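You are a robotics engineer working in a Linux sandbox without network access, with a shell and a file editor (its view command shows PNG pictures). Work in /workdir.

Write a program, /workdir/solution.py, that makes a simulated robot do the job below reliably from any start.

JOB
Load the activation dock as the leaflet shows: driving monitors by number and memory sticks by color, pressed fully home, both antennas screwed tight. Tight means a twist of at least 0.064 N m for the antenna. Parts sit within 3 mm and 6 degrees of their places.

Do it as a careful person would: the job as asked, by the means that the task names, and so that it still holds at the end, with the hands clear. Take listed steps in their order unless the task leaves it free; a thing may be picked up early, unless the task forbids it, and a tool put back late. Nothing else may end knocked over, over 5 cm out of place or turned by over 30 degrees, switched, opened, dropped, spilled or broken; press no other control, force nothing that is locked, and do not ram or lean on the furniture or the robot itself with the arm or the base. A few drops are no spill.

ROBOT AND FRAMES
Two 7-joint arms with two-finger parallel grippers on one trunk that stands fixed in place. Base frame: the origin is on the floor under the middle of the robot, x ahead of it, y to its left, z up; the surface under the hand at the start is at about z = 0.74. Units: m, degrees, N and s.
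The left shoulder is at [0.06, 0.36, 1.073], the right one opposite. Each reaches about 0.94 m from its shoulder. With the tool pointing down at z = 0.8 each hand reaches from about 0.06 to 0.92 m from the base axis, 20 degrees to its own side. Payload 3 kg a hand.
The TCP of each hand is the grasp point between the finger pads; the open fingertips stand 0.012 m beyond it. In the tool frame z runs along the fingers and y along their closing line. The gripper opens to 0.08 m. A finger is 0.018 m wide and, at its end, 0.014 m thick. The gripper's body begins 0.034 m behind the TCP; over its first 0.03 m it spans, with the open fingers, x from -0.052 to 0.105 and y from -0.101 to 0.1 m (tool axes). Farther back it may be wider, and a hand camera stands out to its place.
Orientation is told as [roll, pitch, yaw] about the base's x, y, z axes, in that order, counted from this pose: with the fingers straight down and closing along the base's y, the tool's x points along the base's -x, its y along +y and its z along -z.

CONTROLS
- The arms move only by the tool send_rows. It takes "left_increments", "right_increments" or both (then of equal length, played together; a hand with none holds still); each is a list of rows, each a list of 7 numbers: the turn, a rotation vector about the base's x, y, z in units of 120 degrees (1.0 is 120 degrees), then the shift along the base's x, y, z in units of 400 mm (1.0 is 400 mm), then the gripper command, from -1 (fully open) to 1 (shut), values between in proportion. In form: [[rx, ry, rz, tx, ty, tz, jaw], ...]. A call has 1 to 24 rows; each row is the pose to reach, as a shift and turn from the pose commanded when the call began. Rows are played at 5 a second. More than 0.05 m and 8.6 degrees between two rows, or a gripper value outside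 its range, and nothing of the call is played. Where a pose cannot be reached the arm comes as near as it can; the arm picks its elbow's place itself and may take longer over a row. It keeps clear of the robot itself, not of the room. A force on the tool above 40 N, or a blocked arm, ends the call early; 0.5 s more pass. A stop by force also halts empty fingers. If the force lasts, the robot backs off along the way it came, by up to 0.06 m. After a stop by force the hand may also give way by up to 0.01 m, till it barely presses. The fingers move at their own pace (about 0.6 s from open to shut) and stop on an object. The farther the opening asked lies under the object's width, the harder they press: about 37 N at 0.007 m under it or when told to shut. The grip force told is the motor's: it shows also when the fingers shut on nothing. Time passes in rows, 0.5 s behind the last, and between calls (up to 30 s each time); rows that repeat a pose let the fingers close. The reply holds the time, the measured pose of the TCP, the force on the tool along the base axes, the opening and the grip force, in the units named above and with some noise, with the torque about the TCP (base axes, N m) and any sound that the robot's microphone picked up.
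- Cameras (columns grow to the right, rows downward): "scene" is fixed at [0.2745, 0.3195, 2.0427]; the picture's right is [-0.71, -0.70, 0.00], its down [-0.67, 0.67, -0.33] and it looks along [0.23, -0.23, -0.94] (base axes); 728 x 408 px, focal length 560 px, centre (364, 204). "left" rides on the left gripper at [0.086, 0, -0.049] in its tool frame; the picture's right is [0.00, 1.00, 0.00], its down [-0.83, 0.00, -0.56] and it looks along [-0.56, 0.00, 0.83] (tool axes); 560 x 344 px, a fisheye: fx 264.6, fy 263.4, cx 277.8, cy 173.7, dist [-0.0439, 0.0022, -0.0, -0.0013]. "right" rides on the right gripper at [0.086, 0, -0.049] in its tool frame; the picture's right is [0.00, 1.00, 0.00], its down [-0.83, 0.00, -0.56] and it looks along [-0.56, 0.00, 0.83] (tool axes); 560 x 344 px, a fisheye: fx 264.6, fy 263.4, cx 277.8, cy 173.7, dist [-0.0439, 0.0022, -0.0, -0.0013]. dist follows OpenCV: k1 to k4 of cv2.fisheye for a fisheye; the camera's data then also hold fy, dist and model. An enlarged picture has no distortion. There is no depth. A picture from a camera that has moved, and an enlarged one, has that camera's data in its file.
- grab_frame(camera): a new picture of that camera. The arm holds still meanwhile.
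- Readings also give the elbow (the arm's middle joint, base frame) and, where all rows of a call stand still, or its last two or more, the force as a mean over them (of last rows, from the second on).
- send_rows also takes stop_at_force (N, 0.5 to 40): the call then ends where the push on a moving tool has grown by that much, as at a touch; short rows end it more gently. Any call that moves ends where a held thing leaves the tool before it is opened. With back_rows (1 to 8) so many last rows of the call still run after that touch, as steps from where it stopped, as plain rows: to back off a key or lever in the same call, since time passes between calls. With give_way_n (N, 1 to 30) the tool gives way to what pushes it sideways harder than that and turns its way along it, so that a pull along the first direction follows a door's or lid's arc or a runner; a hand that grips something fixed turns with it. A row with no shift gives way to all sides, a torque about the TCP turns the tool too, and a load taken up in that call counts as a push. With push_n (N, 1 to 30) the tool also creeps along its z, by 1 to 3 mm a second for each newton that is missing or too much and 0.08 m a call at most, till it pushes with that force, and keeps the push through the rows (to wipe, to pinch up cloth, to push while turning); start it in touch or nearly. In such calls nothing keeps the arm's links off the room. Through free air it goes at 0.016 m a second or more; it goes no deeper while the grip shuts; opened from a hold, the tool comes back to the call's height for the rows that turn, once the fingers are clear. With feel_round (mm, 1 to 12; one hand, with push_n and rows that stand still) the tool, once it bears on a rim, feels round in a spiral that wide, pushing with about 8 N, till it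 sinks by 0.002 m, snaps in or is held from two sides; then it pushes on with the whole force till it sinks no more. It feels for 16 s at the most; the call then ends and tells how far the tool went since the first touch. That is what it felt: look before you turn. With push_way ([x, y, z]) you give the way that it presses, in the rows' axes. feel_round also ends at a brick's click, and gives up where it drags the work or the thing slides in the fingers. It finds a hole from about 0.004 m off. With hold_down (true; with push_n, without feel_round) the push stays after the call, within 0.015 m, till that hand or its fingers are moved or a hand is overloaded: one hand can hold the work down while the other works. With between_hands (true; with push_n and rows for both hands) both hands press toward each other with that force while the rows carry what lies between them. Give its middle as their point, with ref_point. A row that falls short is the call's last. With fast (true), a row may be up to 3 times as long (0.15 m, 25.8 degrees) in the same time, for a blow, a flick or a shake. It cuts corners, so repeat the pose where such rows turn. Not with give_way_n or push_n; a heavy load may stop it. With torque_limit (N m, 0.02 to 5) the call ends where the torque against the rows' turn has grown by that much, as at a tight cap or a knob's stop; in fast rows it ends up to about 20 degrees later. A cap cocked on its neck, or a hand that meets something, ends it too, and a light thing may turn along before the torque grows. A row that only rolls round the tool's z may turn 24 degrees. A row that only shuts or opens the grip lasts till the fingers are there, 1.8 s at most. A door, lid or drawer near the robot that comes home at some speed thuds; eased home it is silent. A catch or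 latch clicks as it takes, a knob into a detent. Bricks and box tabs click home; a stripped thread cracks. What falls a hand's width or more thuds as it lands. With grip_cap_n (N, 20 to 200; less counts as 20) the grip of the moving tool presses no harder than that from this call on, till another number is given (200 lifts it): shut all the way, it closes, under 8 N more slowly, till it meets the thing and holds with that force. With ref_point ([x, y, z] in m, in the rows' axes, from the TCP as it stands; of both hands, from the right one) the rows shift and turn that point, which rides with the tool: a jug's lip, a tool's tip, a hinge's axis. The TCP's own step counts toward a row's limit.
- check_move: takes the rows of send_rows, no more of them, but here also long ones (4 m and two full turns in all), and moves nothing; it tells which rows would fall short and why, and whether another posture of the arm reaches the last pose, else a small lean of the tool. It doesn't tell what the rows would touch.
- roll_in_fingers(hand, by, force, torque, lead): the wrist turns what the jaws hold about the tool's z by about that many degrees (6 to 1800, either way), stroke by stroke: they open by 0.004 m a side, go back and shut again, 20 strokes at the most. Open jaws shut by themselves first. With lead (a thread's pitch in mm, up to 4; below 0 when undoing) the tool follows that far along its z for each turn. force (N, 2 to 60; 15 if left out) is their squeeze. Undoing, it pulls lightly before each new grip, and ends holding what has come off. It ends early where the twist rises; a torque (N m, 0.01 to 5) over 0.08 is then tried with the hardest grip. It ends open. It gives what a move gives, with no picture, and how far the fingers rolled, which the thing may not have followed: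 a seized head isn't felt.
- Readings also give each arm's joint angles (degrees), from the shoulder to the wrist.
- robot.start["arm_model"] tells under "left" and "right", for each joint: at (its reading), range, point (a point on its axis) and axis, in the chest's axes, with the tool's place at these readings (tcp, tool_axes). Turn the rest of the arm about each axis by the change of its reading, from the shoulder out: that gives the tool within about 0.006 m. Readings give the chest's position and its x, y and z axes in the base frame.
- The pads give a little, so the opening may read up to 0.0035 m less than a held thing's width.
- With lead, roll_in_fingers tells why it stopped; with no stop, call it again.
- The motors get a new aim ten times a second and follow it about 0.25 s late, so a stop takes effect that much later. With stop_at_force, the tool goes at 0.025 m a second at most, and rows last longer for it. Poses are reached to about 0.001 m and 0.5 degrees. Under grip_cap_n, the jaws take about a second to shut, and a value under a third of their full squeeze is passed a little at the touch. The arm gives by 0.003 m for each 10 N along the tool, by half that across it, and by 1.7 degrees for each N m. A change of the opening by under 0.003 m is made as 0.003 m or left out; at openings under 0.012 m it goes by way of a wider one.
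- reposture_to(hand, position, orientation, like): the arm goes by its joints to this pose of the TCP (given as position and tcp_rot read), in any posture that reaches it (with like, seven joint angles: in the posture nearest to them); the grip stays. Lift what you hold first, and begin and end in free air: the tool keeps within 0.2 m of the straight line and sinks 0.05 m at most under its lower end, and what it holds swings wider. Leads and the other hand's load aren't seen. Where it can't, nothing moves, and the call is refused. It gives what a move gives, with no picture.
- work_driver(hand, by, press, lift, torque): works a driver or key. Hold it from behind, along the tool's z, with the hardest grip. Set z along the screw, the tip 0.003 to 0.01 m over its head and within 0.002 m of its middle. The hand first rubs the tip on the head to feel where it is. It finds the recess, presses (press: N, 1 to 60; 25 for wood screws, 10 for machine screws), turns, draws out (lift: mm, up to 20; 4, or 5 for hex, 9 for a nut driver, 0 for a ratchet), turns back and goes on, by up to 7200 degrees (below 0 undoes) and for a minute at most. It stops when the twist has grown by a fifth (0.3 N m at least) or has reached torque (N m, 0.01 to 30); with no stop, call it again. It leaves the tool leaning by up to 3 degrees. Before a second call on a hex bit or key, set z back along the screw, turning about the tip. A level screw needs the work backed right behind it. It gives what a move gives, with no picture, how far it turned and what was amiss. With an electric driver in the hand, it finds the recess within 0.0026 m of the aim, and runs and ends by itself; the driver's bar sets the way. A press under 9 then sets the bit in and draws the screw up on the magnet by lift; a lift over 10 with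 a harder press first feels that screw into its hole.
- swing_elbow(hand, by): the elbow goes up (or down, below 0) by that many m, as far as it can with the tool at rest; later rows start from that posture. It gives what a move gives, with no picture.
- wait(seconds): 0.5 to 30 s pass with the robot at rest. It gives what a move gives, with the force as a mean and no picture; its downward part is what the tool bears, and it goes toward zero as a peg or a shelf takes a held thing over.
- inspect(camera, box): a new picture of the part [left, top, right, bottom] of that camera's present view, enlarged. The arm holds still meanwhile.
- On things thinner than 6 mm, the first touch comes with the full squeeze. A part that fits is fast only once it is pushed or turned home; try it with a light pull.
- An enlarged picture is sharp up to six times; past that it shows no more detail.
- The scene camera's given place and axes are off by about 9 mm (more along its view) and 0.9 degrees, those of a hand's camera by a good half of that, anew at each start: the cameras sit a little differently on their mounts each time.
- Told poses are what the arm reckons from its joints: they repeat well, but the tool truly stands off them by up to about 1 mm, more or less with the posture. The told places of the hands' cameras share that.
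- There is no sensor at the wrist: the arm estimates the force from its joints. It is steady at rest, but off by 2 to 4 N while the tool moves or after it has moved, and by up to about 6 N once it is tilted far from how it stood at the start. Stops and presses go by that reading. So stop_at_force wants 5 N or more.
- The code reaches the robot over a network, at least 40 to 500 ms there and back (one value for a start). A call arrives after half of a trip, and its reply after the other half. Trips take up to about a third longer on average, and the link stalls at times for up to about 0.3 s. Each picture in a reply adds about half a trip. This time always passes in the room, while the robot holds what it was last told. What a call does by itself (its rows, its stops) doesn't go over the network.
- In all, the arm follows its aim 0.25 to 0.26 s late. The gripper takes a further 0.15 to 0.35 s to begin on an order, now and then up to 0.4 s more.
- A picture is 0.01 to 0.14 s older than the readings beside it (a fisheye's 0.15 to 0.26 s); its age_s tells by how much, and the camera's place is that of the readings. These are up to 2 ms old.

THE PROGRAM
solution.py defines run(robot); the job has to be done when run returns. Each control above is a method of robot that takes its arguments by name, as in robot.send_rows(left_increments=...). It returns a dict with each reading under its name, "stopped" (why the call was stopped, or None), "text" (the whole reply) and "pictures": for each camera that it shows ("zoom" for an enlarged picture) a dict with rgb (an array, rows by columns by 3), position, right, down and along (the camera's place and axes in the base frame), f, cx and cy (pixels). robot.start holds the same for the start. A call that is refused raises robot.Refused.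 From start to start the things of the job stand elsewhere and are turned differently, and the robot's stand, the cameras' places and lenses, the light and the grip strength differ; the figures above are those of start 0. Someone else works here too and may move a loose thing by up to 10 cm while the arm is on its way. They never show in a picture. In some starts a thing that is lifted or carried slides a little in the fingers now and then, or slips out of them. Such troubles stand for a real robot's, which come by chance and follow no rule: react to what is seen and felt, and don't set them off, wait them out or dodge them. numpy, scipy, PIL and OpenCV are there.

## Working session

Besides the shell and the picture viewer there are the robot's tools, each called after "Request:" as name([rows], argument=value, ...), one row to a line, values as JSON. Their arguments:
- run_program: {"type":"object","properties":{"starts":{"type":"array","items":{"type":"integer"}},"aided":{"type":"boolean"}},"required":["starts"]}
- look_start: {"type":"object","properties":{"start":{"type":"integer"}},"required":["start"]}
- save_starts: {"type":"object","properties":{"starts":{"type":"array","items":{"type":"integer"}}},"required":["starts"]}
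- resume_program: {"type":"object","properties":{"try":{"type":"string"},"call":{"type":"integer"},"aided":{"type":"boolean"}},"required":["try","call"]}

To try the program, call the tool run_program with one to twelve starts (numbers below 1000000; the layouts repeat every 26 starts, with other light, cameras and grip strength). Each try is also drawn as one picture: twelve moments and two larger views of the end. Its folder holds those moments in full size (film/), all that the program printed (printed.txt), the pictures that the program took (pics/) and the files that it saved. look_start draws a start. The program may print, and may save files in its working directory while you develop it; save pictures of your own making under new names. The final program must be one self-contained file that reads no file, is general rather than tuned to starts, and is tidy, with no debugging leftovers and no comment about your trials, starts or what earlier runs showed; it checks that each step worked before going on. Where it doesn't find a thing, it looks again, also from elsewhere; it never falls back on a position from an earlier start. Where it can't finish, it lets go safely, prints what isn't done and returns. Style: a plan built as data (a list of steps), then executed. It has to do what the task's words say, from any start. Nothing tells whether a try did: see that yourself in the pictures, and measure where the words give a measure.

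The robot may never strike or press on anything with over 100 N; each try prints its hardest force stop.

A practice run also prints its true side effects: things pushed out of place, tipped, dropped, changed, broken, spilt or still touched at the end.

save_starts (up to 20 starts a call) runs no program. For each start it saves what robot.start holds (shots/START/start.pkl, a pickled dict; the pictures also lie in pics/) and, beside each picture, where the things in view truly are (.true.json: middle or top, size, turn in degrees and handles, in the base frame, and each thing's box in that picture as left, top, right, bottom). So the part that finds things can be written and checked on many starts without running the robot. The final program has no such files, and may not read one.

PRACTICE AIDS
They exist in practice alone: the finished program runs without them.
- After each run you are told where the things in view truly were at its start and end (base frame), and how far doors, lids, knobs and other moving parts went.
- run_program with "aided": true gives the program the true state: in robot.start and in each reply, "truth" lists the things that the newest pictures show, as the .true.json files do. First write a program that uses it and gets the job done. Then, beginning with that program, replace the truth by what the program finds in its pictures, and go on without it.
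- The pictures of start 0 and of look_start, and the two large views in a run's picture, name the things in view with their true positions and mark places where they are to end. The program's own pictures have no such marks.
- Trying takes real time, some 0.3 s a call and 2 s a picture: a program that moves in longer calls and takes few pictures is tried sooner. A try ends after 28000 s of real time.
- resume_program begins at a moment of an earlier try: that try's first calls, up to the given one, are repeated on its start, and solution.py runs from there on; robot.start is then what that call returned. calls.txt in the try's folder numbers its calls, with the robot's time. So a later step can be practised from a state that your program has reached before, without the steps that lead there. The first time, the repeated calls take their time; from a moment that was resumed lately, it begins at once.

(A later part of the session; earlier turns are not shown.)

```bash
cd /workdir; cat src/c_vision2.py src/d_arm.py
```

```text
# ---------------------------------------------------------------- finding things

def blend(views, points, colour, bodies):
    """How well an (m, n, 3) array of points matches the colour, averaged over the views."""
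    total, count = 0.0, 0.2 * len(views)
    for view in views:
        seen = telling(view, points, colour, bodies)
        total, count = total + seen * likeness(view.colours(points), colour), count + seen
    return np.float32(1.2 * total / count)


def spot_leaflet(views, dock):
    """The leaflet's pose, by the bright edge along its foot."""
    grid = plane_grid(dock @ pose((0, 0.21, -DOCK_HEIGHT)), 0.45, 0.13, 3 * MM)
    image = blend(views, grid, "white", [(dock, DOCK_SHAPE)])
    edge = ramp(cv2.filter2D(image, -1, np.float32([[1], [0], [0], [0], [-1]])), 0.03, 0.15)
    score, leaflet = match_pattern(edge, grid, drawn([(rectangle(0, 0, 210, 5), 1.0)], 0, 521),
                                   (0.235, 0.018), range(-24, 25))
    if score < 0.5:
        return None
    sheet = plane_grid(leaflet @ pose((0, 0.035, 0.048), turn(X, 54)), 0.33, 0.045, 3 * MM)
    rise = np.gradient(np.median(blend(views, sheet, "white", [(dock, DOCK_SHAPE)]), axis=0))
    return leaflet @ pose((np.argmax(rise[:-140] - rise[140:]) - 40) * 3 * MM * X)


def spot_holder(views, dock, sign):
    """The pose of the wooden holder to the left (sign 1) or right of the dock."""
    grid = plane_grid(dock @ pose((-0.26 * sign, 0, HOLDER_HEIGHT - DOCK_HEIGHT)), 0.25, 0.30, 4 * MM)
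    solid = [(dock, DOCK_SHAPE)]
    score, holder = match_pattern(blend(views, grid, "wood", solid), grid,
                                  drawn([(rectangle(0, 0, 53, 90), 1.0)], 0), (0.07, 0.107),
                                  range(-90, 90, 3))
    if score < 0.5:
        return None
    return fit(views, silhouette(HOLDER_SHAPE, 4 * MM), shifted(holder, -HOLDER_HEIGHT / 2 * Z),
               ON_A_LEVEL, (8, 5, 3), solid)[0]


def inside(points, bodies, margin=0.0):
    """Which points lie in one of the bodies, or within the margin of it."""
    mask = np.zeros(points.shape[:-1], bool)
    for frame, pieces in bodies:
        local = apply(inverse(frame), points)
        for piece in pieces:
            near = np.linalg.norm(local - piece.middle, axis=-1) < piece.size + 2 * margin
            mask[near] |= piece.distance(local[near]) < margin
    return mask


def likely_places(views, dock, piece, bodies, count):
    """Where over the table all views show a lump that could be the piece, likeliest first."""
    grid = np.array([plane_grid(dock @ pose((0.04, 0, level * MM - DOCK_HEIGHT)), 0.39, 0.26, 5 * MM)
                     for level in (6, 16, 28, 40, 52, 64)])
    thinnest = np.ptp(piece.extremes, axis=0)[:2].min()
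    too_wide = np.ones((6, 6) if thinnest < 15 * MM and piece.colour == "black" else (13, 13))
    share = np.array([cv2.morphologyEx(blend(views, level, piece.colour, bodies), cv2.MORPH_TOPHAT, too_wide)
                      for level in grid])
    share *= ~inside(grid, bodies, 3 * MM)
    for _ in range(count):
        best = np.unravel_index(share.argmax(), share.shape)
        if share[best] < 0.15:
            return
        yield grid[best]
        share[np.linalg.norm((grid - grid[best])[..., :2], axis=-1) < 0.035] = 0


def centre_of(views, rough, colour, bodies):
    """The middle of the coloured lump next to a rough place."""
    steps = np.arange(-10, 11) * 3 * MM
    points = rough + np.stack(np.meshgrid(steps, steps, steps), axis=-1).reshape(21, -1, 3)
    share = blend(views, points, colour, bodies)
    share *= (points[..., 2] > TABLE) & ~inside(points, bodies)
    weights = np.maximum(share - 0.7 * share.max(), 0) + 1e-9
    return np.average(points.reshape(-1, 3), axis=0, weights=weights.ravel())


class Patch:
    """The piece of a view round a point, for scoring filled silhouettes."""

    HALF, SPACING = 30, 1.6 * MM

    def __init__(self, view, centre, pieces, bodies):
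        self.camera = pose(view.eye, facing(centre - view.eye))
        self.focal = np.linalg.norm(centre - view.eye) / self.SPACING
        self.pieces = pieces
        half = self.HALF * self.SPACING
        grid = plane_grid(pose(centre, self.camera[:3, :3]), half, half, self.SPACING)[::-1]
        nearer = grid + 0.02 * unit(view.eye - grid)
        gains = [np.zeros(grid.shape[:2])] * (len(pieces) + 1)
        for index, piece in enumerate(pieces):
            if piece.colour:
                match = np.float32(likeness(view.colours(grid), piece.colour))
                if piece.colour != "black":
                    match = cv2.morphologyEx(match, cv2.MORPH_CLOSE, np.ones((5, 5)))
                gains[index + 1] = telling(view, nearer, piece.colour, bodies) * (match - 0.4)
        self.gains = np.array(gains)
        self.worth = np.mean(self.gains[1, 15:-15, 15:-15] != 0) ** 3 / self.focal

    def scores(self, frames, floor):
        """For each pose, how far the pixels of its silhouette above the floor bear it out."""
        pixels = []
        for piece in self.pieces:
            corners = np.einsum("nij,kj->nki", frames[:, :3, :3], piece.extremes) + frames[:, None, :3, 3]
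            corners[..., 2] = np.maximum(corners[..., 2], floor)
            local = apply(inverse(self.camera), corners)
            pixels.append(np.int32(16 * (local[..., :2] / local[..., 2:] * self.focal + self.HALF)))
        eye_heights = ((self.camera[:3, 3] - frames[:, :3, 3]) * frames[:, :3, 2]).sum(axis=1)
        spans = np.array([(p.extremes[:, 2].min(), p.extremes[:, 2].max()) for p in self.pieces])
        result = np.zeros(len(frames))
        for number, height in enumerate(eye_heights):
            labels = np.zeros(self.gains.shape[1:], np.uint8)
            for index in np.argsort(-np.abs(spans - height).sum(axis=1)):
                cv2.fillConvexPoly(labels, cv2.convexHull(pixels[index][number]), int(index) + 1, shift=4)
            result[number] = np.take_along_axis(self.gains, labels[None], 0).sum()
        return result


def attitudes(round_part):
    """Rotations that cover every way a part may lie; its half turn is left open."""
    for lean in (0, 30, 60, 90, 120, 150, 180):
        for azimuth in range(0, 360 if 0 < lean < 180 else 180, 20):
            for spin in range(0, 180 if 0 < lean < 180 and not round_part else 1, 30):
                yield turn(Z, azimuth) @ turn(X, lean) @ turn(Z, spin)


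def squared(frame, round_part, within):
    """The frame with its steepest axis set plumb (a round part's axis: plumb or level), if near."""
    axis = frame[:3, 2] if round_part else frame[:3, np.abs(frame[2, :3]).argmax()]
    aim = unit(axis * (1, 1, 0)) if round_part and abs(axis[2]) < 0.7 else Z * np.sign(axis[2])
    off = angle_between(axis, aim)
    return turned(frame, np.cross(axis, aim), off) if off < within else frame


def refine(views, start, part, bodies):
    """A part's pose fitted to close views, resting squarely if the edges allow; and the agreement."""
    reaches = (5, 4, 3, 2, 1.2, 0.8)
    free, agreement = fit(views, silhouette(part.shape), start, ANY_WAY, reaches, bodies)
    square = fit(views, silhouette(part.shape), squared(free, part.round, 20), PLUMB, reaches, bodies)
    slight = gap(square[0], free)[1] < 12
    return square if square[1] > agreement - (0.2 if slight else 0.06) else (free, agreement)


def search(views, rough, part, landmark, bodies):
    """The pose of a part whose landmark is near a rough place, and the share of edges that agree."""
    shape, round_part = part.shape, part.round
    centre = centre_of(views, rough, landmark.colour, bodies)
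    column = np.array([(*centre[:2], z) for z in np.arange(TABLE, centre[2], MM)] + [(*centre[:2], TABLE)])
    floor = max([TABLE, *column[inside(column, bodies), 2]])
    patches = sorted((Patch(view, centre, shape, bodies) for view in views), key=lambda p: -p.worth)[:5]

    def scores(frames):
        return sum(patch.scores(np.array(frames), floor) for patch in patches)

    frames = [pose(centre - rotation @ landmark.middle, rotation) for rotation in attitudes(round_part)]
    ranked = [frames[index] for index in np.argsort(-scores(frames))]
    seeds = [next(frame for frame in ranked if frame[2, 2] > 0.99)]
    for frame in ranked:
        if len(seeds) < 5 and all(angle_between(frame[:3, 2], seed[:3, 2]) > 45 for seed in seeds):
            seeds.append(frame)
    found = []
    for frame in seeds:
        for size in (4, 4, 4, 2, 2):
            steps = np.diag([MM] * 3 + [0.04] * 3) * size
            tries = [frame] + [nudged(frame, step) for step in (*steps, *-steps)]
            frame = tries[scores(tries).argmax()]
        for start, stiffness in ((frame, ANY_WAY), (squared(frame, round_part, 25), PLUMB)):
            fitted, agreement = fit(views, silhouette(shape), start, stiffness, (4, 3, 2, 1.5), bodies)
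            found.append((scores([fitted])[0], agreement, fitted))
    best = max(1, *(area for area, _, _ in found))
    _, agreement, frame = max(found, key=lambda entry: entry[0] / best + entry[1])
    return frame, agreement


# The centre lines of the printed digits, in mm on a monitor's top face.
DIGITS = {
    1: [(-4, 4.2), (0.3, 6.8), (0.3, -6.5), (-4, -6.5), (4.3, -6.5)],
    2: [(-4, 3.6), (-2.8, 6), (-0.2, 6.8), (2.6, 5.8), (3.5, 3.2), (2, 0.5), (-2.5, -3.3),
        (-4, -6.4), (4, -6.4)],
    3: [(-4, 4.2), (-2.5, 6.3), (0, 6.8), (2.6, 5.8), (3.3, 3.4), (2, 0.9), (-0.8, 0.2),
        (2.4, -0.5), (3.8, -3.2), (2.7, -5.9), (0, -6.7), (-2.8, -6), (-4.2, -3.8)],
    4: [(4.8, -3.4), (-4.6, -3.4), (1.6, 6.6), (2.4, 6.6), (2.4, -6.6)],
    5: [(3.8, 6.6), (-3.2, 6.6), (-3.7, 0.3), (-1.5, 1.6), (0.7, 1.8), (3.2, 0.4), (3.9, -2.5),
        (2.8, -5.6), (0, -6.7), (-2.6, -6), (-4, -4)],
    6: [(3.4, 4.8), (2.2, 6.4), (0, 6.8), (-2.6, 5.3), (-3.8, 1), (-3.6, -3.2), (-2.3, -5.9),
        (0.2, -6.7), (2.8, -5.6), (3.8, -2.6), (2.9, 0.4), (0.5, 1.4), (-1.8, 0.7), (-3.6, -1.5)],
}


def read_number(views, frame):
    """The number on an upright monitor (None if unclear), and its pose with the number upright."""
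    readings = []
    for view, half_turn in itertools.product(views, (0, 180)):
        candidate = frame @ pose(rotation=turn(Z, half_turn))
        rgb = view.colours(plane_grid(candidate @ pose(0.02 * Z), 0.0105, 0.0115, 0.25 * MM))
        ink = np.float32(np.linalg.norm(rgb - np.median(rgb, axis=(0, 1)), axis=-1))
        for number, line in DIGITS.items():
            template = np.zeros((73, 61), np.float32)
            cv2.polylines(template, [np.int32(np.round(np.array(line) * (4, -4) + (30, 36)))], False, 1, 10)
            score = cv2.matchTemplate(ink, cv2.GaussianBlur(template, (0, 0), 1), cv2.TM_CCOEFF_NORMED)
            readings.append((score.max(), number, candidate))
    score, number, candidate = max(readings, key=lambda reading: reading[0])
    return (number if score > 0.72 else None), candidate


def plug_clarity(view, frame, part, bodies):
    """How clearly the outline of a stick's metal plug shows, whatever lies behind it."""
    body, plug = part.shape
    eye = apply(inverse(frame), view.eye)
    points, normals = plug.outline(eye, 0.8 * MM)
    clear = np.isinf(body.crossing(eye, points, 1.5 * MM))
    points, normals = apply(frame, points[clear]), normals[clear] @ frame[:3, :3].T
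    seen = view.shows(points) & ~hidden(view.eye, points, [*own_hand(view), *bodies])
    if seen.sum() < 10:
        return 0.0
    strip = points[seen, None] + np.arange(-5, 6)[None, :, None] * 0.4 * MM * normals[seen, None]
    profile = np.log(view.colours(strip) + 0.05)
    return np.percentile(np.linalg.norm(profile[:, 3:] - profile[:, :-3], axis=2).max(axis=1), 30)


def plug_end(views, frame, part, bodies):
    """A stick's pose with its plug at the right end; the coloured body alone does not tell."""
    flipped = turned(frame, frame[:3, 0], 180, apply(frame, part.shape[0].middle))
    low, high = sorted((frame, flipped), key=lambda candidate: -candidate[2, 2])
    if low[2, 2] > 0.9:
        return low
    clarity = [sum(plug_clarity(view, end, part, bodies) for view in views) for end in (low, high)]
    return high if clarity[1] > clarity[0] else low


def is_still_there(views, part, bodies):
    """Whether wide views bear out the pose that a part was last known to have."""
    if part.pose is None:
        return False
    frame, agreement = fit(views, silhouette(part.shape[:1]), part.pose, ON_A_LEVEL, (3, 2, 1.5), bodies)
    return agreement > 0.33 and gap(frame, part.pose)[0] < 3 * MM


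def is_buried(frame, part, bodies):
    """Whether a pose would put the middle of the part inside another thing."""
    return inside(apply(frame, [part.shape[0].middle]), bodies, -MM)[0]


def slid_pose(view, part, expected, ways, bodies):
    """The pose of a held part, which may have slid from the expected one along one of the ways."""
    model = silhouette(part.shape)

    def support(way, distance):
        _, normals, offsets, weights = measure_edges(view, model, shifted(expected, distance * way),
                                                     2.5 * MM, bodies)
        say = np.abs(normals @ way) + 0.02
        agree = weights * ramp(np.abs(offsets), 2 * MM, 0.5 * MM)
        return say @ agree / (say.sum() + 1) + 0.2 * (distance == 0)

    slides = itertools.product(ways, np.arange(0, 36, 1.5) * MM)
    way, distance = max(slides, key=lambda slide: support(*slide))
    return fit([view], model, shifted(expected, distance * way), springs([1, 1, 1, FIXED, FIXED, FIXED]),
               (2.5, 1.5, 1, 0.7), bodies)[0]


# ---------------------------------------------------------------- the arms

DOWN = np.diag([-1.0, 1.0, -1.0])
OPEN = 0.080
TOUCH = 7.0
GIVE = np.array([0.2, 0.2, 0.38]) * MM      # how far the arm gives for each newton
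PUSHES = (15, 22, 30, 30, 36, 37)            # N, one after the other until a plug snaps home
ROW_SHIFT, ROW_TURN, MOST_ROWS = 0.046, 8.2, 24
UPPER_ARM, FOREARM, WRIST_OFFSET, HAND_LENGTH = 0.327, 0.393, 0.088, 0.207
UPPER_ARM_KINK, FOREARM_KINK = 14.6, 12.1
STRAIGHT = UPPER_ARM_KINK + FOREARM_KINK     # the elbow's reading when the arm is stretched


def tool_pose(position, yaw=0.0, pitch=0.0, roll=0.0):
    """A tool pose; a pitch above 0 raises the camera's side."""
    rotation = Rotation.from_euler("xyz", (roll, pitch, yaw), degrees=True).as_matrix()
    return pose(position, rotation @ DOWN)


def tool_angles(tool):
    """Yaw, pitch and roll."""
    return Rotation.from_matrix(tool[:3, :3] @ DOWN).as_euler("xyz", degrees=True)[::-1]


def tilt(tools):
    """How far the fingers point from straight down."""
    return np.degrees(np.arccos(np.clip(-tools[..., 2, 2], -1, 1)))


class Chain:
    """An arm's seven joints (radians), for foreseeing where a move takes them."""

    def __init__(self, model, chest):
        self.zero, self.ranges = np.radians(model["at"]), np.radians(model["range"])
        self.points, self.axes = chest + np.array(model["point"]), unit(np.array(model["axis"]))
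        self.tool = pose(chest + np.array(model["tcp"]),
                         Rotation.from_matrix(np.transpose(model["tool_axes"])).as_matrix())

    def forward(self, joints):
        """The tool's pose, and how it moves with each joint."""
        frame, points, axes = np.eye(4), [], []
        rotations = Rotation.from_rotvec(self.axes * (joints - self.zero)[:, None]).as_matrix()
        for point, axis, rotation in zip(self.points, self.axes, rotations):
            points.append(apply(frame, point))
            axes.append(frame[:3, :3] @ axis)
            frame = frame @ pose(point - rotation @ point, rotation)
        tool = frame @ self.tool
        return tool, np.c_[np.cross(axes, tool[:3, 3] - points), axes].T

    def step(self, joints, target, free=np.ones(7)):
        """The least turn of the free joints towards a pose."""
        tool, jacobian = self.forward(joints)
        jacobian = jacobian * free
        step = jacobian.T @ np.linalg.solve(jacobian @ jacobian.T + 1e-4 * np.eye(6),
                                            difference(target, tool))
        return step * min(1, 0.5 / (np.abs(step).max() + 1e-9))

    def room(self, joints):
        """Degrees to the nearest joint limit, or to a stretched elbow."""
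        return np.degrees(min(*(joints - self.ranges[:, 0]), *(self.ranges[:, 1] - joints),
                              joints[3] - np.radians(STRAIGHT + 8)))


class Arm:
    """One arm with its gripper and camera."""

    def __init__(self, robot, side, readings):
        self.robot, self.side, self.readings = robot, side, readings
        self.sign = 1 if side == "left" else -1
        self.chain = Chain(robot.start["arm_model"][side], robot.start["chest position"])
        self.shoulder = self.chain.points[0]
        self.lens = robot.start["pictures"][side]
        self.white, self.mount, self.shift = 180.0, np.eye(4), np.zeros(3)
        self.opening, self.stuck, self.snapped = OPEN, False, False
        self.offsets = [View(self.lens).tool[:3, 3] - self.reading("position")]

    def call(self, control, **arguments):
        try:
            reply = getattr(self.robot, control)(**arguments)
        except self.robot.Refused as refusal:
            raise Refusal(f"{control} was refused: {refusal}") from refusal
        self.readings.update(reply)
        return reply

    def reading(self, name):
        return np.array(self.readings[f"{self.side}_{name}"], float)

    @property
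    def offset(self):
        """What to add to a told position so that it agrees with the camera's."""
        return np.mean(self.offsets[-12:], axis=0) + self.shift

    @property
    def tool(self):
        return tool_pose(self.reading("position") + self.offset, *self.reading("tcp_rot")[::-1])

    @property
    def joints(self):
        return np.radians(self.reading("joint angles"))

    @property
    def width(self):
        return float(self.reading("width"))

    @property
    def force(self):
        return self.reading("ft_force")

    @property
    def holding(self):
        return self.reading("grasp_force") > 8 and self.width > 4 * MM

    # -- reach

    def posture(self, tools):
        """For poses reached with the elbow up: the wrist's place and its three joint angles.

        The last angle is counted from the middle of its range.
        """
        way = tools[..., :3, 2]
        flange = tools[..., :3, 3] - HAND_LENGTH * way - self.shoulder
        offset = unit(flange * (1, 1, 0))
        for _ in range(4):
            span = flange - WRIST_OFFSET * offset
            length = np.linalg.norm(span, axis=-1, keepdims=True)
            lean = np.arccos(np.clip((length ** 2 + FOREARM ** 2 - UPPER_ARM ** 2)
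                                     / (2 * length * FOREARM), -1, 1)) + np.radians(FOREARM_KINK)
            hinge = unit(np.cross(Z, span))
            forearm = np.cos(lean) * unit(span) + np.sin(lean) * np.cross(hinge, unit(span))
            wrist_hinge = unit(np.cross(forearm, way))
            branch = np.where(dot(wrist_hinge, hinge) < -0.7, -1, 1)
            wrist_hinge = wrist_hinge * branch
            offset = np.cross(way, wrist_hinge)
        roll = np.arctan2(dot(np.cross(hinge, wrist_hinge), forearm), dot(wrist_hinge, hinge))
        bend = np.arccos(np.clip(dot(forearm, way), -1, 1)) * branch
        twist = np.arctan2(dot(-offset, tools[..., :3, 1]), dot(-offset, tools[..., :3, 0]))
        roll, bend, twist = np.degrees([roll, bend, twist])[..., 0]
        return span, roll, bend, wrapped(twist + 45 * self.sign)

    def strain(self, tools):
        """0 for a comfortable pose, 1 and more for one that is out of reach."""
        span, roll, bend, twist = self.posture(tools)
        stretch = np.linalg.norm(span, axis=-1)
        strains = [(stretch - 0.66) / 0.052, (0.30 - stretch) / 0.05, (np.abs(roll) - 100) / 50,
                   (25 - bend) / 40, (np.abs(twist) - 125) / 30]
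        return np.maximum(0, np.max(strains, axis=0))

    def within_reach(self, tool):
        """The pose, drawn towards the shoulder as far as need be."""
        inward = unit((self.shoulder - tool[:3, 3]) * (1, 1, 0))
        while np.linalg.norm(self.posture(tool)[0]) > 0.69:
            tool = shifted(tool, 0.01 * inward)
        return tool

    def elbow_up(self, tool):
        """The joints that reach a pose with the elbow straight up; None if there are none."""
        span, roll, bend, twist = self.posture(tool)
        stretch = np.linalg.norm(span)
        lean, fold = np.degrees(np.arccos(np.clip(
            [(UPPER_ARM ** 2 + stretch ** 2 - FOREARM ** 2) / (2 * UPPER_ARM * stretch),
             (stretch ** 2 - UPPER_ARM ** 2 - FOREARM ** 2) / (2 * UPPER_ARM * FOREARM)], -1, 1)))
        joints = np.radians([-self.sign * heading(span), angle_between(span, Z) - lean - UPPER_ARM_KINK, 0,
                             fold + STRAIGHT, -self.sign * roll, bend, self.sign * twist - 45])
        for _ in range(5):
            joints = joints + self.chain.step(joints, tool, free=np.arange(7) != 2)
        reached = gap(self.chain.forward(joints)[0], tool)[0] < 3 * MM
        return joints if reached and self.chain.room(joints) > 0 else None

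    def reaches(self, *tools):
        """Whether the arm can stand at each of the poses and a little above it."""
        return all(self.strain(tool) == 0 or self.elbow_up(shifted(tool, lift * Z)) is not None
                   for tool in tools for lift in (0, 0.04))

    def drift(self, waypoints):
        """How far (degrees) rows would leave the arm from its elbow-up posture; inf if it sticks."""
        joints = self.joints
        for waypoint in waypoints:
            step = self.chain.step(joints, waypoint)
            joints = joints + step
            if self.chain.room(joints) < 4 or np.abs(step).max() > 0.3:
                return np.inf
        wanted = self.elbow_up(waypoints[-1])
        return np.inf if wanted is None else np.degrees(np.abs(joints - wanted).max())

    # -- moving

    def follow(self, waypoints, **options):
        """Plays waypoints; returns why the robot stopped early, if it did."""
        jaw = float(np.clip(1 - 2 * self.opening / OPEN, -1, 1))
        for first in range(0, len(waypoints), MOST_ROWS):
            origin = waypoints[first - 1] if first else self.tool
            steps = (difference(point, origin) for point in waypoints[first:first + MOST_ROWS])
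            rows = [[*map(float, np.degrees(step[3:]) / 120), *map(float, step[:3] / 0.4), jaw]
                    for step in steps]
            reply = self.call("send_rows", **{f"{self.side}_increments": rows}, **options)
            self.stuck |= "out of reach" in reply["text"]
            self.snapped |= "snap" in reply["text"]
            if "left the tool" in (reply["stopped"] or ""):
                raise Lost(f"a part slipped out of the {self.side} hand")
            if reply["stopped"]:
                return reply["stopped"]
        return None

    def reposture(self, tool, joints):
        """Goes to a pose by the joints."""
        reply = self.call("reposture_to", hand=self.side, position=(tool[:3, 3] - self.offset).tolist(),
                          orientation=tool_angles(tool)[::-1].tolist(), like=np.degrees(joints).tolist())
        self.stuck = False
        if reply["stopped"]:
            raise Lost(f"the {self.side} arm stopped ({reply['stopped']})")

    def line(self, start, end, pace=1.0):
        """Waypoints along a straight line; the hand turns the way round that its wrist allows."""
        first, last = tool_angles(start), tool_angles(end)
        swing = self.posture(end)[3] - self.posture(start)[3]
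        last[0] = first[0] + swing + wrapped(last[0] - first[0] - swing)
        shift = end[:3, 3] - start[:3, 3]
        count = int(np.ceil(max(np.linalg.norm(shift) / (ROW_SHIFT * pace),
                                np.linalg.norm(last - first) / ROW_TURN, 1e-6)))
        return [tool_pose(start[:3, 3] + share * shift, *(first + share * (last - first)))
                for share in np.arange(1, count + 1) / count]

    def path(self, *stops, pace=1.0):
        return [point for leg in zip(stops, stops[1:]) for point in self.line(*leg, pace)]

    def move(self, *stops, pace=1.0):
        """Goes through the poses in straight lines and comes to rest."""
        stopped = self.follow(self.path(self.tool, *stops, pace=pace) + [stops[-1]] * 2)
        if not stopped and 3 * MM < gap(self.tool, stops[-1])[0] < 20 * MM:
            stopped = self.follow(self.line(self.tool, stops[-1], pace) + [stops[-1]] * 2)
        if stopped:
            raise Lost(f"the {self.side} arm stopped ({stopped})")
        distance, angle = gap(self.tool, stops[-1])
        if distance > 8 * MM or angle > 3:
            self.stuck = True
            raise OutOfReach(f"the {self.side} arm fell short by {distance / MM:.0f} mm "
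                             f"and {angle:.0f} degrees")

    def settle(self, target):
        """Takes out what is left of the way to a pose."""
        for _ in range(3):
            distance, angle = gap(self.tool, target)
            if distance < 0.4 * MM and angle < 0.4:
                return
            self.follow(self.line(self.tool, target))

    def lower(self, target):
        """Goes down to a pose unless it touches something first; returns the height that is left."""
        stopped = self.follow(self.line(self.tool, target, 0.5), stop_at_force=TOUCH)
        if stopped and "force" not in stopped:
            raise Trouble(f"the {self.side} arm stopped ({stopped})")
        return self.tool[2, 3] - target[2, 3]

    def press(self, force, rest, **options):
        """Pushes straight down, giving way to any side load."""
        load = self.force - rest
        aside = np.clip(load * (1, 1, 0), -10, 10) * GIVE * (load[2] > TOUCH)
        if force <= 30:
            self.follow([shifted(self.tool, aside)] * 10, push_n=force, push_way=[0, 0, -1], **options)
        else:
            self.follow([shifted(self.tool, aside - min(force - self.force[2], 9) * GIVE * Z)] * 5)

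    def push_home(self, rest):
        """Pushes harder and harder until the plug is heard to snap home."""
        for force in PUSHES:
            if not self.snapped:
                self.press(force, rest)

    def ease(self, rest):
        """Backs off until the force on the tool is about that of rest."""
        for _ in range(4):
            if np.abs(self.force - rest).max() < 4:
                return
            self.follow([shifted(self.tool, (self.force - rest) * GIVE)])

    def set_opening(self, opening, **options):
        self.opening = opening
        self.follow([self.tool], **options)

    # -- looking

    def snap(self):
        """The camera's whole view."""
        return self.view_of(self.call("grab_frame", camera=self.side)["pictures"][self.side])

    def zoom(self, points):
        """An enlarged view that takes in the points."""
        camera = self.tool @ CAMERA @ self.mount
        pixels = project(self.lens, apply(inverse(camera), points))
        size = np.array(self.lens["rgb"].shape[1::-1])
        half = np.maximum(np.ptp(pixels, axis=0) / 2, 40)
        middle = np.clip((pixels.min(axis=0) + pixels.max(axis=0)) / 2, 40, size - 40)
        box = np.r_[np.maximum(middle - half, 0), np.minimum(middle + half, size)]
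        reply = self.call("inspect", camera=self.side, box=[int(round(edge)) for edge in box])
        return self.view_of(reply["pictures"]["zoom"])

    def view_of(self, picture):
        view = View(picture, self.width)
        self.offsets.append(view.tool[:3, 3] - self.reading("position"))
        view.adjust(self.white, self.mount, self.shift)
        return view
```

```bash
cd /workdir; cat src/e_plan.py
```

```text
# ---------------------------------------------------------------- clearance

def surface_of(pieces, spacing):
    return np.vstack([points for piece in pieces for points in (piece.extremes, piece.surface(spacing))])


HAND_POINTS = np.vstack([surface_of([*PALM, CAMERA_HOUSING], 9 * MM), surface_of([WRIST], 25 * MM)])
FINGER_POINTS = surface_of(FINGER, 5.5 * MM)


def finger_points(opening):
    """Points on both fingers, for one opening or for an array of them."""
    one = FINGER_POINTS + np.multiply.outer(opening, Y / 2)[..., None, :]
    return np.concatenate([one, one * (1, -1, 1)], axis=-2)


def carried(frames, points):
    """The points, given in each of the frames, in the base frame."""
    frames = np.float32(frames)
    return np.float32(points) @ frames[:, :3, :3].transpose(0, 2, 1) + frames[:, None, :3, 3]


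class Relief:
    """The heights of all known things over the table, a millimetre a cell."""

    CORNER, CELLS = (0.2, -0.8), (1100, 1500)

    def __init__(self, bodies):
        heights = np.full(self.CELLS, TABLE, np.float32)
        for frame, pieces in bodies:
            for piece in pieces:
                (x0, x1), (y0, y1) = ((cells.min(), cells.max() + 1)
                                      for cells in self.cells(apply(frame, piece.extremes)))
                spots = np.mgrid[x0:x1, y0:y1].reshape(2, -1).T * MM + self.CORNER
                sky = np.r_[spots.mean(axis=0), 100.0]
                at = piece.crossing(apply(inverse(frame), sky),
                                    apply(inverse(frame), np.c_[spots, np.full(len(spots), TABLE)]))
                top = (sky[2] + at * (TABLE - sky[2])).reshape(x1 - x0, y1 - y0)
                heights[x0:x1, y0:y1] = np.maximum(heights[x0:x1, y0:y1], top)
        self.maps = {0: heights}

    def cells(self, points):
        return tuple(np.int32(np.clip((points[..., axis] - corner) / MM + 0.5, 0, cells - 1))
                     for axis, (corner, cells) in enumerate(zip(self.CORNER, self.CELLS)))

    def under(self, points, margin):
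        """The greatest height within a margin (mm) of each point."""
        if margin not in self.maps:
            disc = cv2.getStructuringElement(cv2.MORPH_ELLIPSE, (2 * abs(margin) + 1,) * 2)
            self.maps[margin] = (cv2.dilate if margin > 0 else cv2.erode)(self.maps[0], disc)
        return self.maps[margin][self.cells(points)]

    def headroom(self, points, margin):
        """How far each set of points could sink before it meets something."""
        return (points[..., 2] - self.under(points, margin)).min(axis=-1)

    def crowding(self, tools, widths):
        """A cost for how tight it is for a hand at each pose, and how far it may open there."""
        costs, openings = np.full(len(tools), np.inf), widths.copy()
        todo = np.arange(len(tools))
        for play, margin, cost in ((7, 5, 0.0), (5, 3, 0.3), (3, 2, 1.0), (2, 1, 2.0), (2, -2, 6.0)):
            openings[todo] = widths[todo] + 2 * play * MM
            free = self.headroom(carried(tools[todo], finger_points(openings[todo])), margin) > 1.8 * MM
            costs[todo[free]], todo = cost, todo[~free]
        todo = np.flatnonzero(np.isfinite(costs))
        for margin, cost in ((11, 0.5), (6, 1.0), (3, np.inf)):
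            todo = todo[self.headroom(carried(tools[todo], HAND_POINTS), margin) < margin * MM]
            costs[todo] += cost
        return costs, openings


# ---------------------------------------------------------------- choosing grasps

PAD = np.array([(x, 0, z) for x in np.linspace(-8, 8, 7) for z in np.linspace(-6, 11, 7)]) * MM
MOST_TILT = 66


@dataclass
class Transfer:
    """One way to take a part and set it down."""

    cost: float
    arm: Arm
    pick: np.ndarray     # the tool's pose where it takes the part
    grip: np.ndarray     # the part's pose in the tool
    goal: np.ndarray     # the part's pose where it is set down
    width: float = 0.0   # 0 where the part is only dragged, under the tips of the shut fingers
    opening: float = 0.0

    @property
    def place(self):
        return self.goal @ inverse(self.grip)


def spun(frame, step):
    return [frame @ pose(rotation=turn(Z, angle)) for angle in range(0, 360, step)]


def grasps(part, frame):
    """All ways to take a part with level jaws: tool poses, grips, widths, spans and drawbacks."""
    frames, upright = [frame], frame[2, 2] > 0.95
    if part.round:
        frame = frame @ pose(rotation=turn(Z, heading(frame[2, :2])))
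        frames = spun(frame, 20)[:9] if abs(frame[2, 2]) > 0.95 else [frame]
    low, high = np.array(part.core) * MM
    floor = max(TABLE, apply(frame, part.corners)[:, 2].min() - 0.5 * MM) + 1.9 * MM
    found = []
    for frame, (axis, width, drawback) in itertools.product(frames, part.grips):
        closing = frame[:3, :3] @ axis
        level = unit(closing * (1, 1, 0))
        slant = angle_between(closing, level)
        if slant > 36:
            continue
        settled = turned(frame, np.cross(closing, level), slant)
        span = max(width, 2 * np.abs((apply(frame, part.corners) - frame[:3, 3]) @ level).max())
        across = np.eye(3)[axis == 0]
        middle = across.T @ across @ (low + high) / 2
        spots = middle + np.array(list(itertools.product(range(-15, 16, 3), repeat=2))) @ across * MM
        for half_turn, pitch in itertools.product((-90, 90), range(-64, 65, 8 if upright else 4)):
            tools = np.tile(tool_pose((0, 0, 0), heading(level) + half_turn, pitch), (len(spots), 1, 1))
            tools[:, :3, 3] = apply(settled, spots)
            sunk = np.maximum(0, floor - carried(tools, FINGER[0].extremes)[..., 2].min(axis=1))
            tools[:, 2, 3] += sunk
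            grips = np.linalg.inv(tools) @ settled
            pads = carried(inverse(settled) @ tools, PAD)
            touch = (((pads >= low) & (pads <= high)) | (axis != 0)).all(axis=-1)
            hold = touch.mean(axis=1) / min(1, np.abs(across @ (high - low)).min() / 0.018)
            contact = (pads * touch[..., None]).sum(axis=1) / np.maximum(touch.sum(axis=1), 1)[:, None]
            flaws = (drawback + slant / 15 + 2 * np.maximum(0, 1 - hold)
                     + np.linalg.norm((contact - middle) * (1, 1, 0.4) * (axis == 0), axis=1) / 0.012)
            clear_of_palm = carried(grips, part.corners)[..., 2].min(axis=1) > -0.030
            sound = (hold > 0.2) & (sunk < 3 * MM) & clear_of_palm
            found += [(tools[i], grips[i], width, span, flaws[i]) for i in np.flatnonzero(sound)]
    return [np.array(column) for column in zip(*found)]


def effort(arm, tools):
    """A cost for leaning and straining; endless where the arm cannot go."""
    strain, lean = arm.strain(tools), tilt(tools)
    return np.where((strain < 0.9) & (lean <= MOST_TILT), 2.5 * strain + lean / 50, np.inf)


def transfers(part, frame, goals, arms, relief):
    """The best ways to bring a part from a pose to one of the (pose, cost) goals, best first."""
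    options = grasps(part, frame)
    if not options or not goals:
        return []
    picks, grips, widths, spans, flaws = options
    targets, holds = np.array([goal for goal, _ in goals]), np.linalg.inv(grips)
    pairs = [np.empty((0, 4))]
    for number, arm in enumerate(arms):
        start = flaws + effort(arm, picks)
        for index, (goal, cost) in enumerate(goals):
            ups = goal[2, :3] @ holds[:, :3, :3]
            able = np.flatnonzero(np.isfinite(start) & (np.abs(ups[:, 1]) < 0.1) & (ups[:, 2] < -0.4))
            costs = cost + start[able] + effort(arm, goal @ holds[able])
            pairs.append(np.c_[costs, np.tile((number, index), (len(able), 1)), able][np.isfinite(costs)])
    pairs = np.vstack(pairs)
    costs, (arm_of, goal_of, grasp_of) = pairs[:, 0], pairs[:, 1:].astype(int).T
    room, openings = np.full(len(picks), np.inf), spans.copy()
    used = np.unique(grasp_of)
    room[used], openings[used] = relief.crowding(picks[used], spans[used])
    costs += room[grasp_of]
    order = np.argsort(costs)[:min(np.isfinite(costs).sum(), 8000)]
    best = {}
    for batch in np.split(order, range(200, len(order), 200)):
        cheapest = min((transfer.cost for transfer in best.values()), default=np.inf)
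        if not len(batch) or costs[batch[0]] > cheapest + 0.4:
            break
        places = targets[goal_of[batch]] @ holds[grasp_of[batch]]
        costs[batch] += relief.crowding(places, widths[grasp_of[batch]])[0]
        for pair in batch[np.argsort(costs[batch])]:
            arm, goal, i = arms[arm_of[pair]], targets[goal_of[pair]], grasp_of[pair]
            kind = (arm.side, goal_of[pair], widths[i], round(heading(picks[i, :3, 1]) / 60))
            better = costs[pair] < (best[kind].cost if kind in best else np.inf)
            if better and arm.reaches(picks[i], goal @ holds[i]):
                best[kind] = Transfer(costs[pair], arm, picks[i], grips[i], goal, widths[i], openings[i])
    for transfer in best.values():
        twists = transfer.arm.posture(np.array([transfer.pick, transfer.place]))[3]
        transfer.cost += np.ptp(twists) / 500
    return sorted(best.values(), key=lambda transfer: transfer.cost)


def clutter(spots, relief, radius):
    """The share of a ring round each spot (radius in mm) on which something rises above the spot."""
    ring = np.array([turn(Z, angle) @ X * (radius - 11) * MM for angle in range(0, 360, 12)] + [0 * X])
    return (relief.under(spots[:, None] + ring, 11) > spots[:, 2:] + MM).mean(axis=1)


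def remoteness(spots):
    return np.maximum(0, spots[:, 0] - 0.68) * 8


def free_spots(dock, relief, near, count):
    """Places on the table with room all round, as (point, cost), the roomiest and nearest first."""
    spots = plane_grid(dock @ pose((0, -0.03, -DOCK_HEIGHT)), 0.26, 0.16, 0.02).reshape(-1, 3)
    costs = np.linalg.norm(spots - near, axis=1) * 3 + remoteness(spots)
    for radius, cost in ((38, np.inf), (52, 1.0), (70, 0.5), (95, 0.3)):
        costs[clutter(spots, relief, radius) > 0] += cost
    chosen = []
    while len(chosen) < count and np.isfinite(costs.min()):
        best = costs.argmin()
        chosen.append((spots[best] * (1, 1, 0) + TABLE * Z, costs[best]))
        costs[np.linalg.norm(spots - spots[best], axis=1) < 0.05] = np.inf
    return chosen


def resting(part, spots, attitude):
    """Goals that have the part rest in an attitude at the spots, turned every way."""
    height = -(part.corners @ attitude.T)[:, 2].min()
    return [(pose(spot + height * Z, turn(Z, yaw) @ attitude), cost)
            for spot, cost in spots for yaw in range(0, 360, 30)]


def onward(part, frame, arms, relief, spots):
    """Transfers to the part's place; for a monitor that is not upright, to stand it on the table."""
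    if part.number and frame[2, 2] < 0.9:
        return transfers(part, frame, resting(part, spots, np.eye(3)), arms, relief)
    homes = [part.home] if part.number else spun(part.home, 20 if part.round else 180)
    return transfers(part, frame, [(goal, 0) for goal in homes], arms, relief)


def detours(part, frame, arms, relief, spots):
    """Transfers that only move the part to where it can be taken better."""
    goals = [goal for attitude in part.rests for goal in resting(part, spots, attitude)]
    found = []
    while len(found) < 8 and (batch := transfers(part, frame, goals, arms, relief)[:8]):
        for goal in np.unique([transfer.goal for transfer in batch], axis=0):
            goals = [other for other in goals if not np.array_equal(other[0], goal)]
            for following in onward(part, goal, arms, relief, spots)[:1]:
                found += [replace(transfer, cost=transfer.cost + following.cost)
                          for transfer in batch if np.array_equal(transfer.goal, goal)]
    return found


def carries(part, frame, arms, relief, spots):
    """Transfers from a pose: onward, else by a detour, else just to where there is more room."""
    found = onward(part, frame, arms, relief, spots)
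    if not found or found[0].cost > 9:
        found += detours(part, frame, arms, relief, spots)
    if not found:
        elsewhere = [(spot, cost + 10) for spot, cost in spots if np.linalg.norm(spot - frame[:3, 3]) > 0.04]
        same_way_up = squared(frame, part.round, 90)[:3, :3]
        found = transfers(part, frame, resting(part, elsewhere, same_way_up), arms, relief)
    return found


def touches(part):
    """Tool poses in which the tips of the shut fingers rest on the top of a part."""
    surface = apply(part.pose, surface_of(part.shape, 2 * MM))
    top = surface[surface[:, 2] > surface[:, 2].max() - 1.5 * MM]
    angles = itertools.product(range(-180, 180, 15), range(-48, 49, 8), (0, -15, 15, -30, 30))
    tools = np.array([tool_pose((0, 0, 0), *turns) for turns in angles])
    tips = carried(tools, np.vstack([FINGER[0].extremes * (1, side, 1) for side in (-1, 1)]))
    lowest = tips[..., 2] < tips[..., 2].min(axis=1, keepdims=True) + MM
    tools[:, :3, 3] = top.mean(axis=0) - (tips * lowest[..., None]).sum(axis=1) / lowest.sum(axis=1)[:, None]
    return tools


def best_touch(tools, shifts, arms, relief):
    """The cost, arm and tool pose that suit best for moving the shut fingers through the shifts."""
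    costs = np.tile(np.abs(tools[:, 2, 1]) * 2, (len(arms), 1))
    for shift in shifts:
        able = np.flatnonzero(np.isfinite(costs).any(axis=0))
        moved = pose(shift) @ tools[able]
        tightness, _ = relief.crowding(moved, np.zeros(len(able)))
        costs[:, able] += [(effort(arm, moved) + tightness) / len(shifts) for arm in arms]
    for number, index in zip(*np.unravel_index(np.argsort(costs, axis=None)[:20], costs.shape)):
        ends = [shifted(tools[index], shift) for shift in (shifts[0], shifts[-1])]
        if np.isfinite(costs[number, index]) and arms[number].reaches(*ends):
            return costs[number, index], arms[number], tools[index]
    return np.inf, None, None


def drags(part, arms, relief, spots):
    """Transfers that draw a part out of a place where it cannot be gripped."""
    surface, tools = apply(part.pose, surface_of(part.shape, 3 * MM)), touches(part)
    base = np.r_[part.centre[:2], surface[:, 2].min()]
    jam = min(0, relief.headroom(surface, -2))
    options = []
    for way in (turn(Z, heading(part.pose[:2, np.abs(part.pose[2, :3]).argmin()]) + angle) @ X
                for angle in range(0, 360, 10)):
        shifts = np.arange(0, 0.121, 0.01)[:, None] * way
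        free = np.cumprod(relief.headroom(surface + shifts[:, None], -2) > jam - 2 * MM).sum()
        ends = base + shifts[:free]
        costs = (remoteness(ends) + np.arange(free) / 15 + np.linalg.norm(ends - spots[0][0], axis=1) * 2
                 + sum(2 * clutter(ends, relief, radius) for radius in (30, 45, 65, 95)))
        if free > 3:
            count = 3 + costs[2:-1].argmin()
            options.append((costs[count - 1], shifts[:count]))
    found = []
    for cost, shifts in sorted(options, key=lambda option: option[0]):
        strain, arm, tool = best_touch(tools, shifts[::2], arms, relief)
        if arm:
            goal = shifted(part.pose, shifts[-1])
            following = min([t.cost for t in carries(part, goal, arms, relief, spots)], default=30)
            found.append(Transfer(cost + strain + following, arm, tool, inverse(tool) @ part.pose, goal))
            if following < 30 or len(found) > 4:
                break
    return found


def routes(part, arms, relief, dock):
    """The transfers worth trying next for a part, best first."""
    spots = free_spots(dock, relief, (part.centre + part.home[:3, 3]) / 2, 3)
    found = carries(part, part.pose, arms, relief, spots) or drags(part, arms, relief, spots)
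    return sorted(found, key=lambda transfer: transfer.cost)


def put_aside(part, transfer, relief, dock, choice):
    """The transfer changed to end on a free piece of the table: a monitor upright, others laid over."""
    arm, grip = transfer.arm, transfer.grip
    spots = free_spots(dock, relief, arm.tool[:3, 3], 3 + choice)[choice:]
    options = list(itertools.product(spots, range(-180, 180, 20), range(-40, 65, 4)))
    if not options:
        raise Trouble(f"there is no room to set the {part.name} down")
    tools = np.array([tool_pose(spot, yaw, pitch) for (spot, _), yaw, pitch in options])
    lowest = np.vstack([apply(grip, part.corners), FINGER[0].extremes + 3 * MM * Z])
    tools[:, 2, 3] += TABLE - carried(tools, lowest)[..., 2].min(axis=1)
    lean = np.degrees(np.arccos(np.clip((tools @ grip)[:, 2, 2], -1, 1)))
    tip = np.minimum(lean, np.abs(90 - lean) + 15) / 6 if part.number else np.abs(90 - lean) / 25
    costs = (np.array([cost for (_, cost), _, _ in options]) + tip + effort(arm, tools)
             + np.abs(arm.posture(tools)[3] - arm.posture(arm.tool)[3]) / 200
             + relief.crowding(tools, np.full(len(tools), transfer.width))[0])
    if not np.isfinite(costs.min()):
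        raise Trouble(f"there is no room to set the {part.name} down")
    return replace(transfer, goal=tools[costs.argmin()] @ grip)
```

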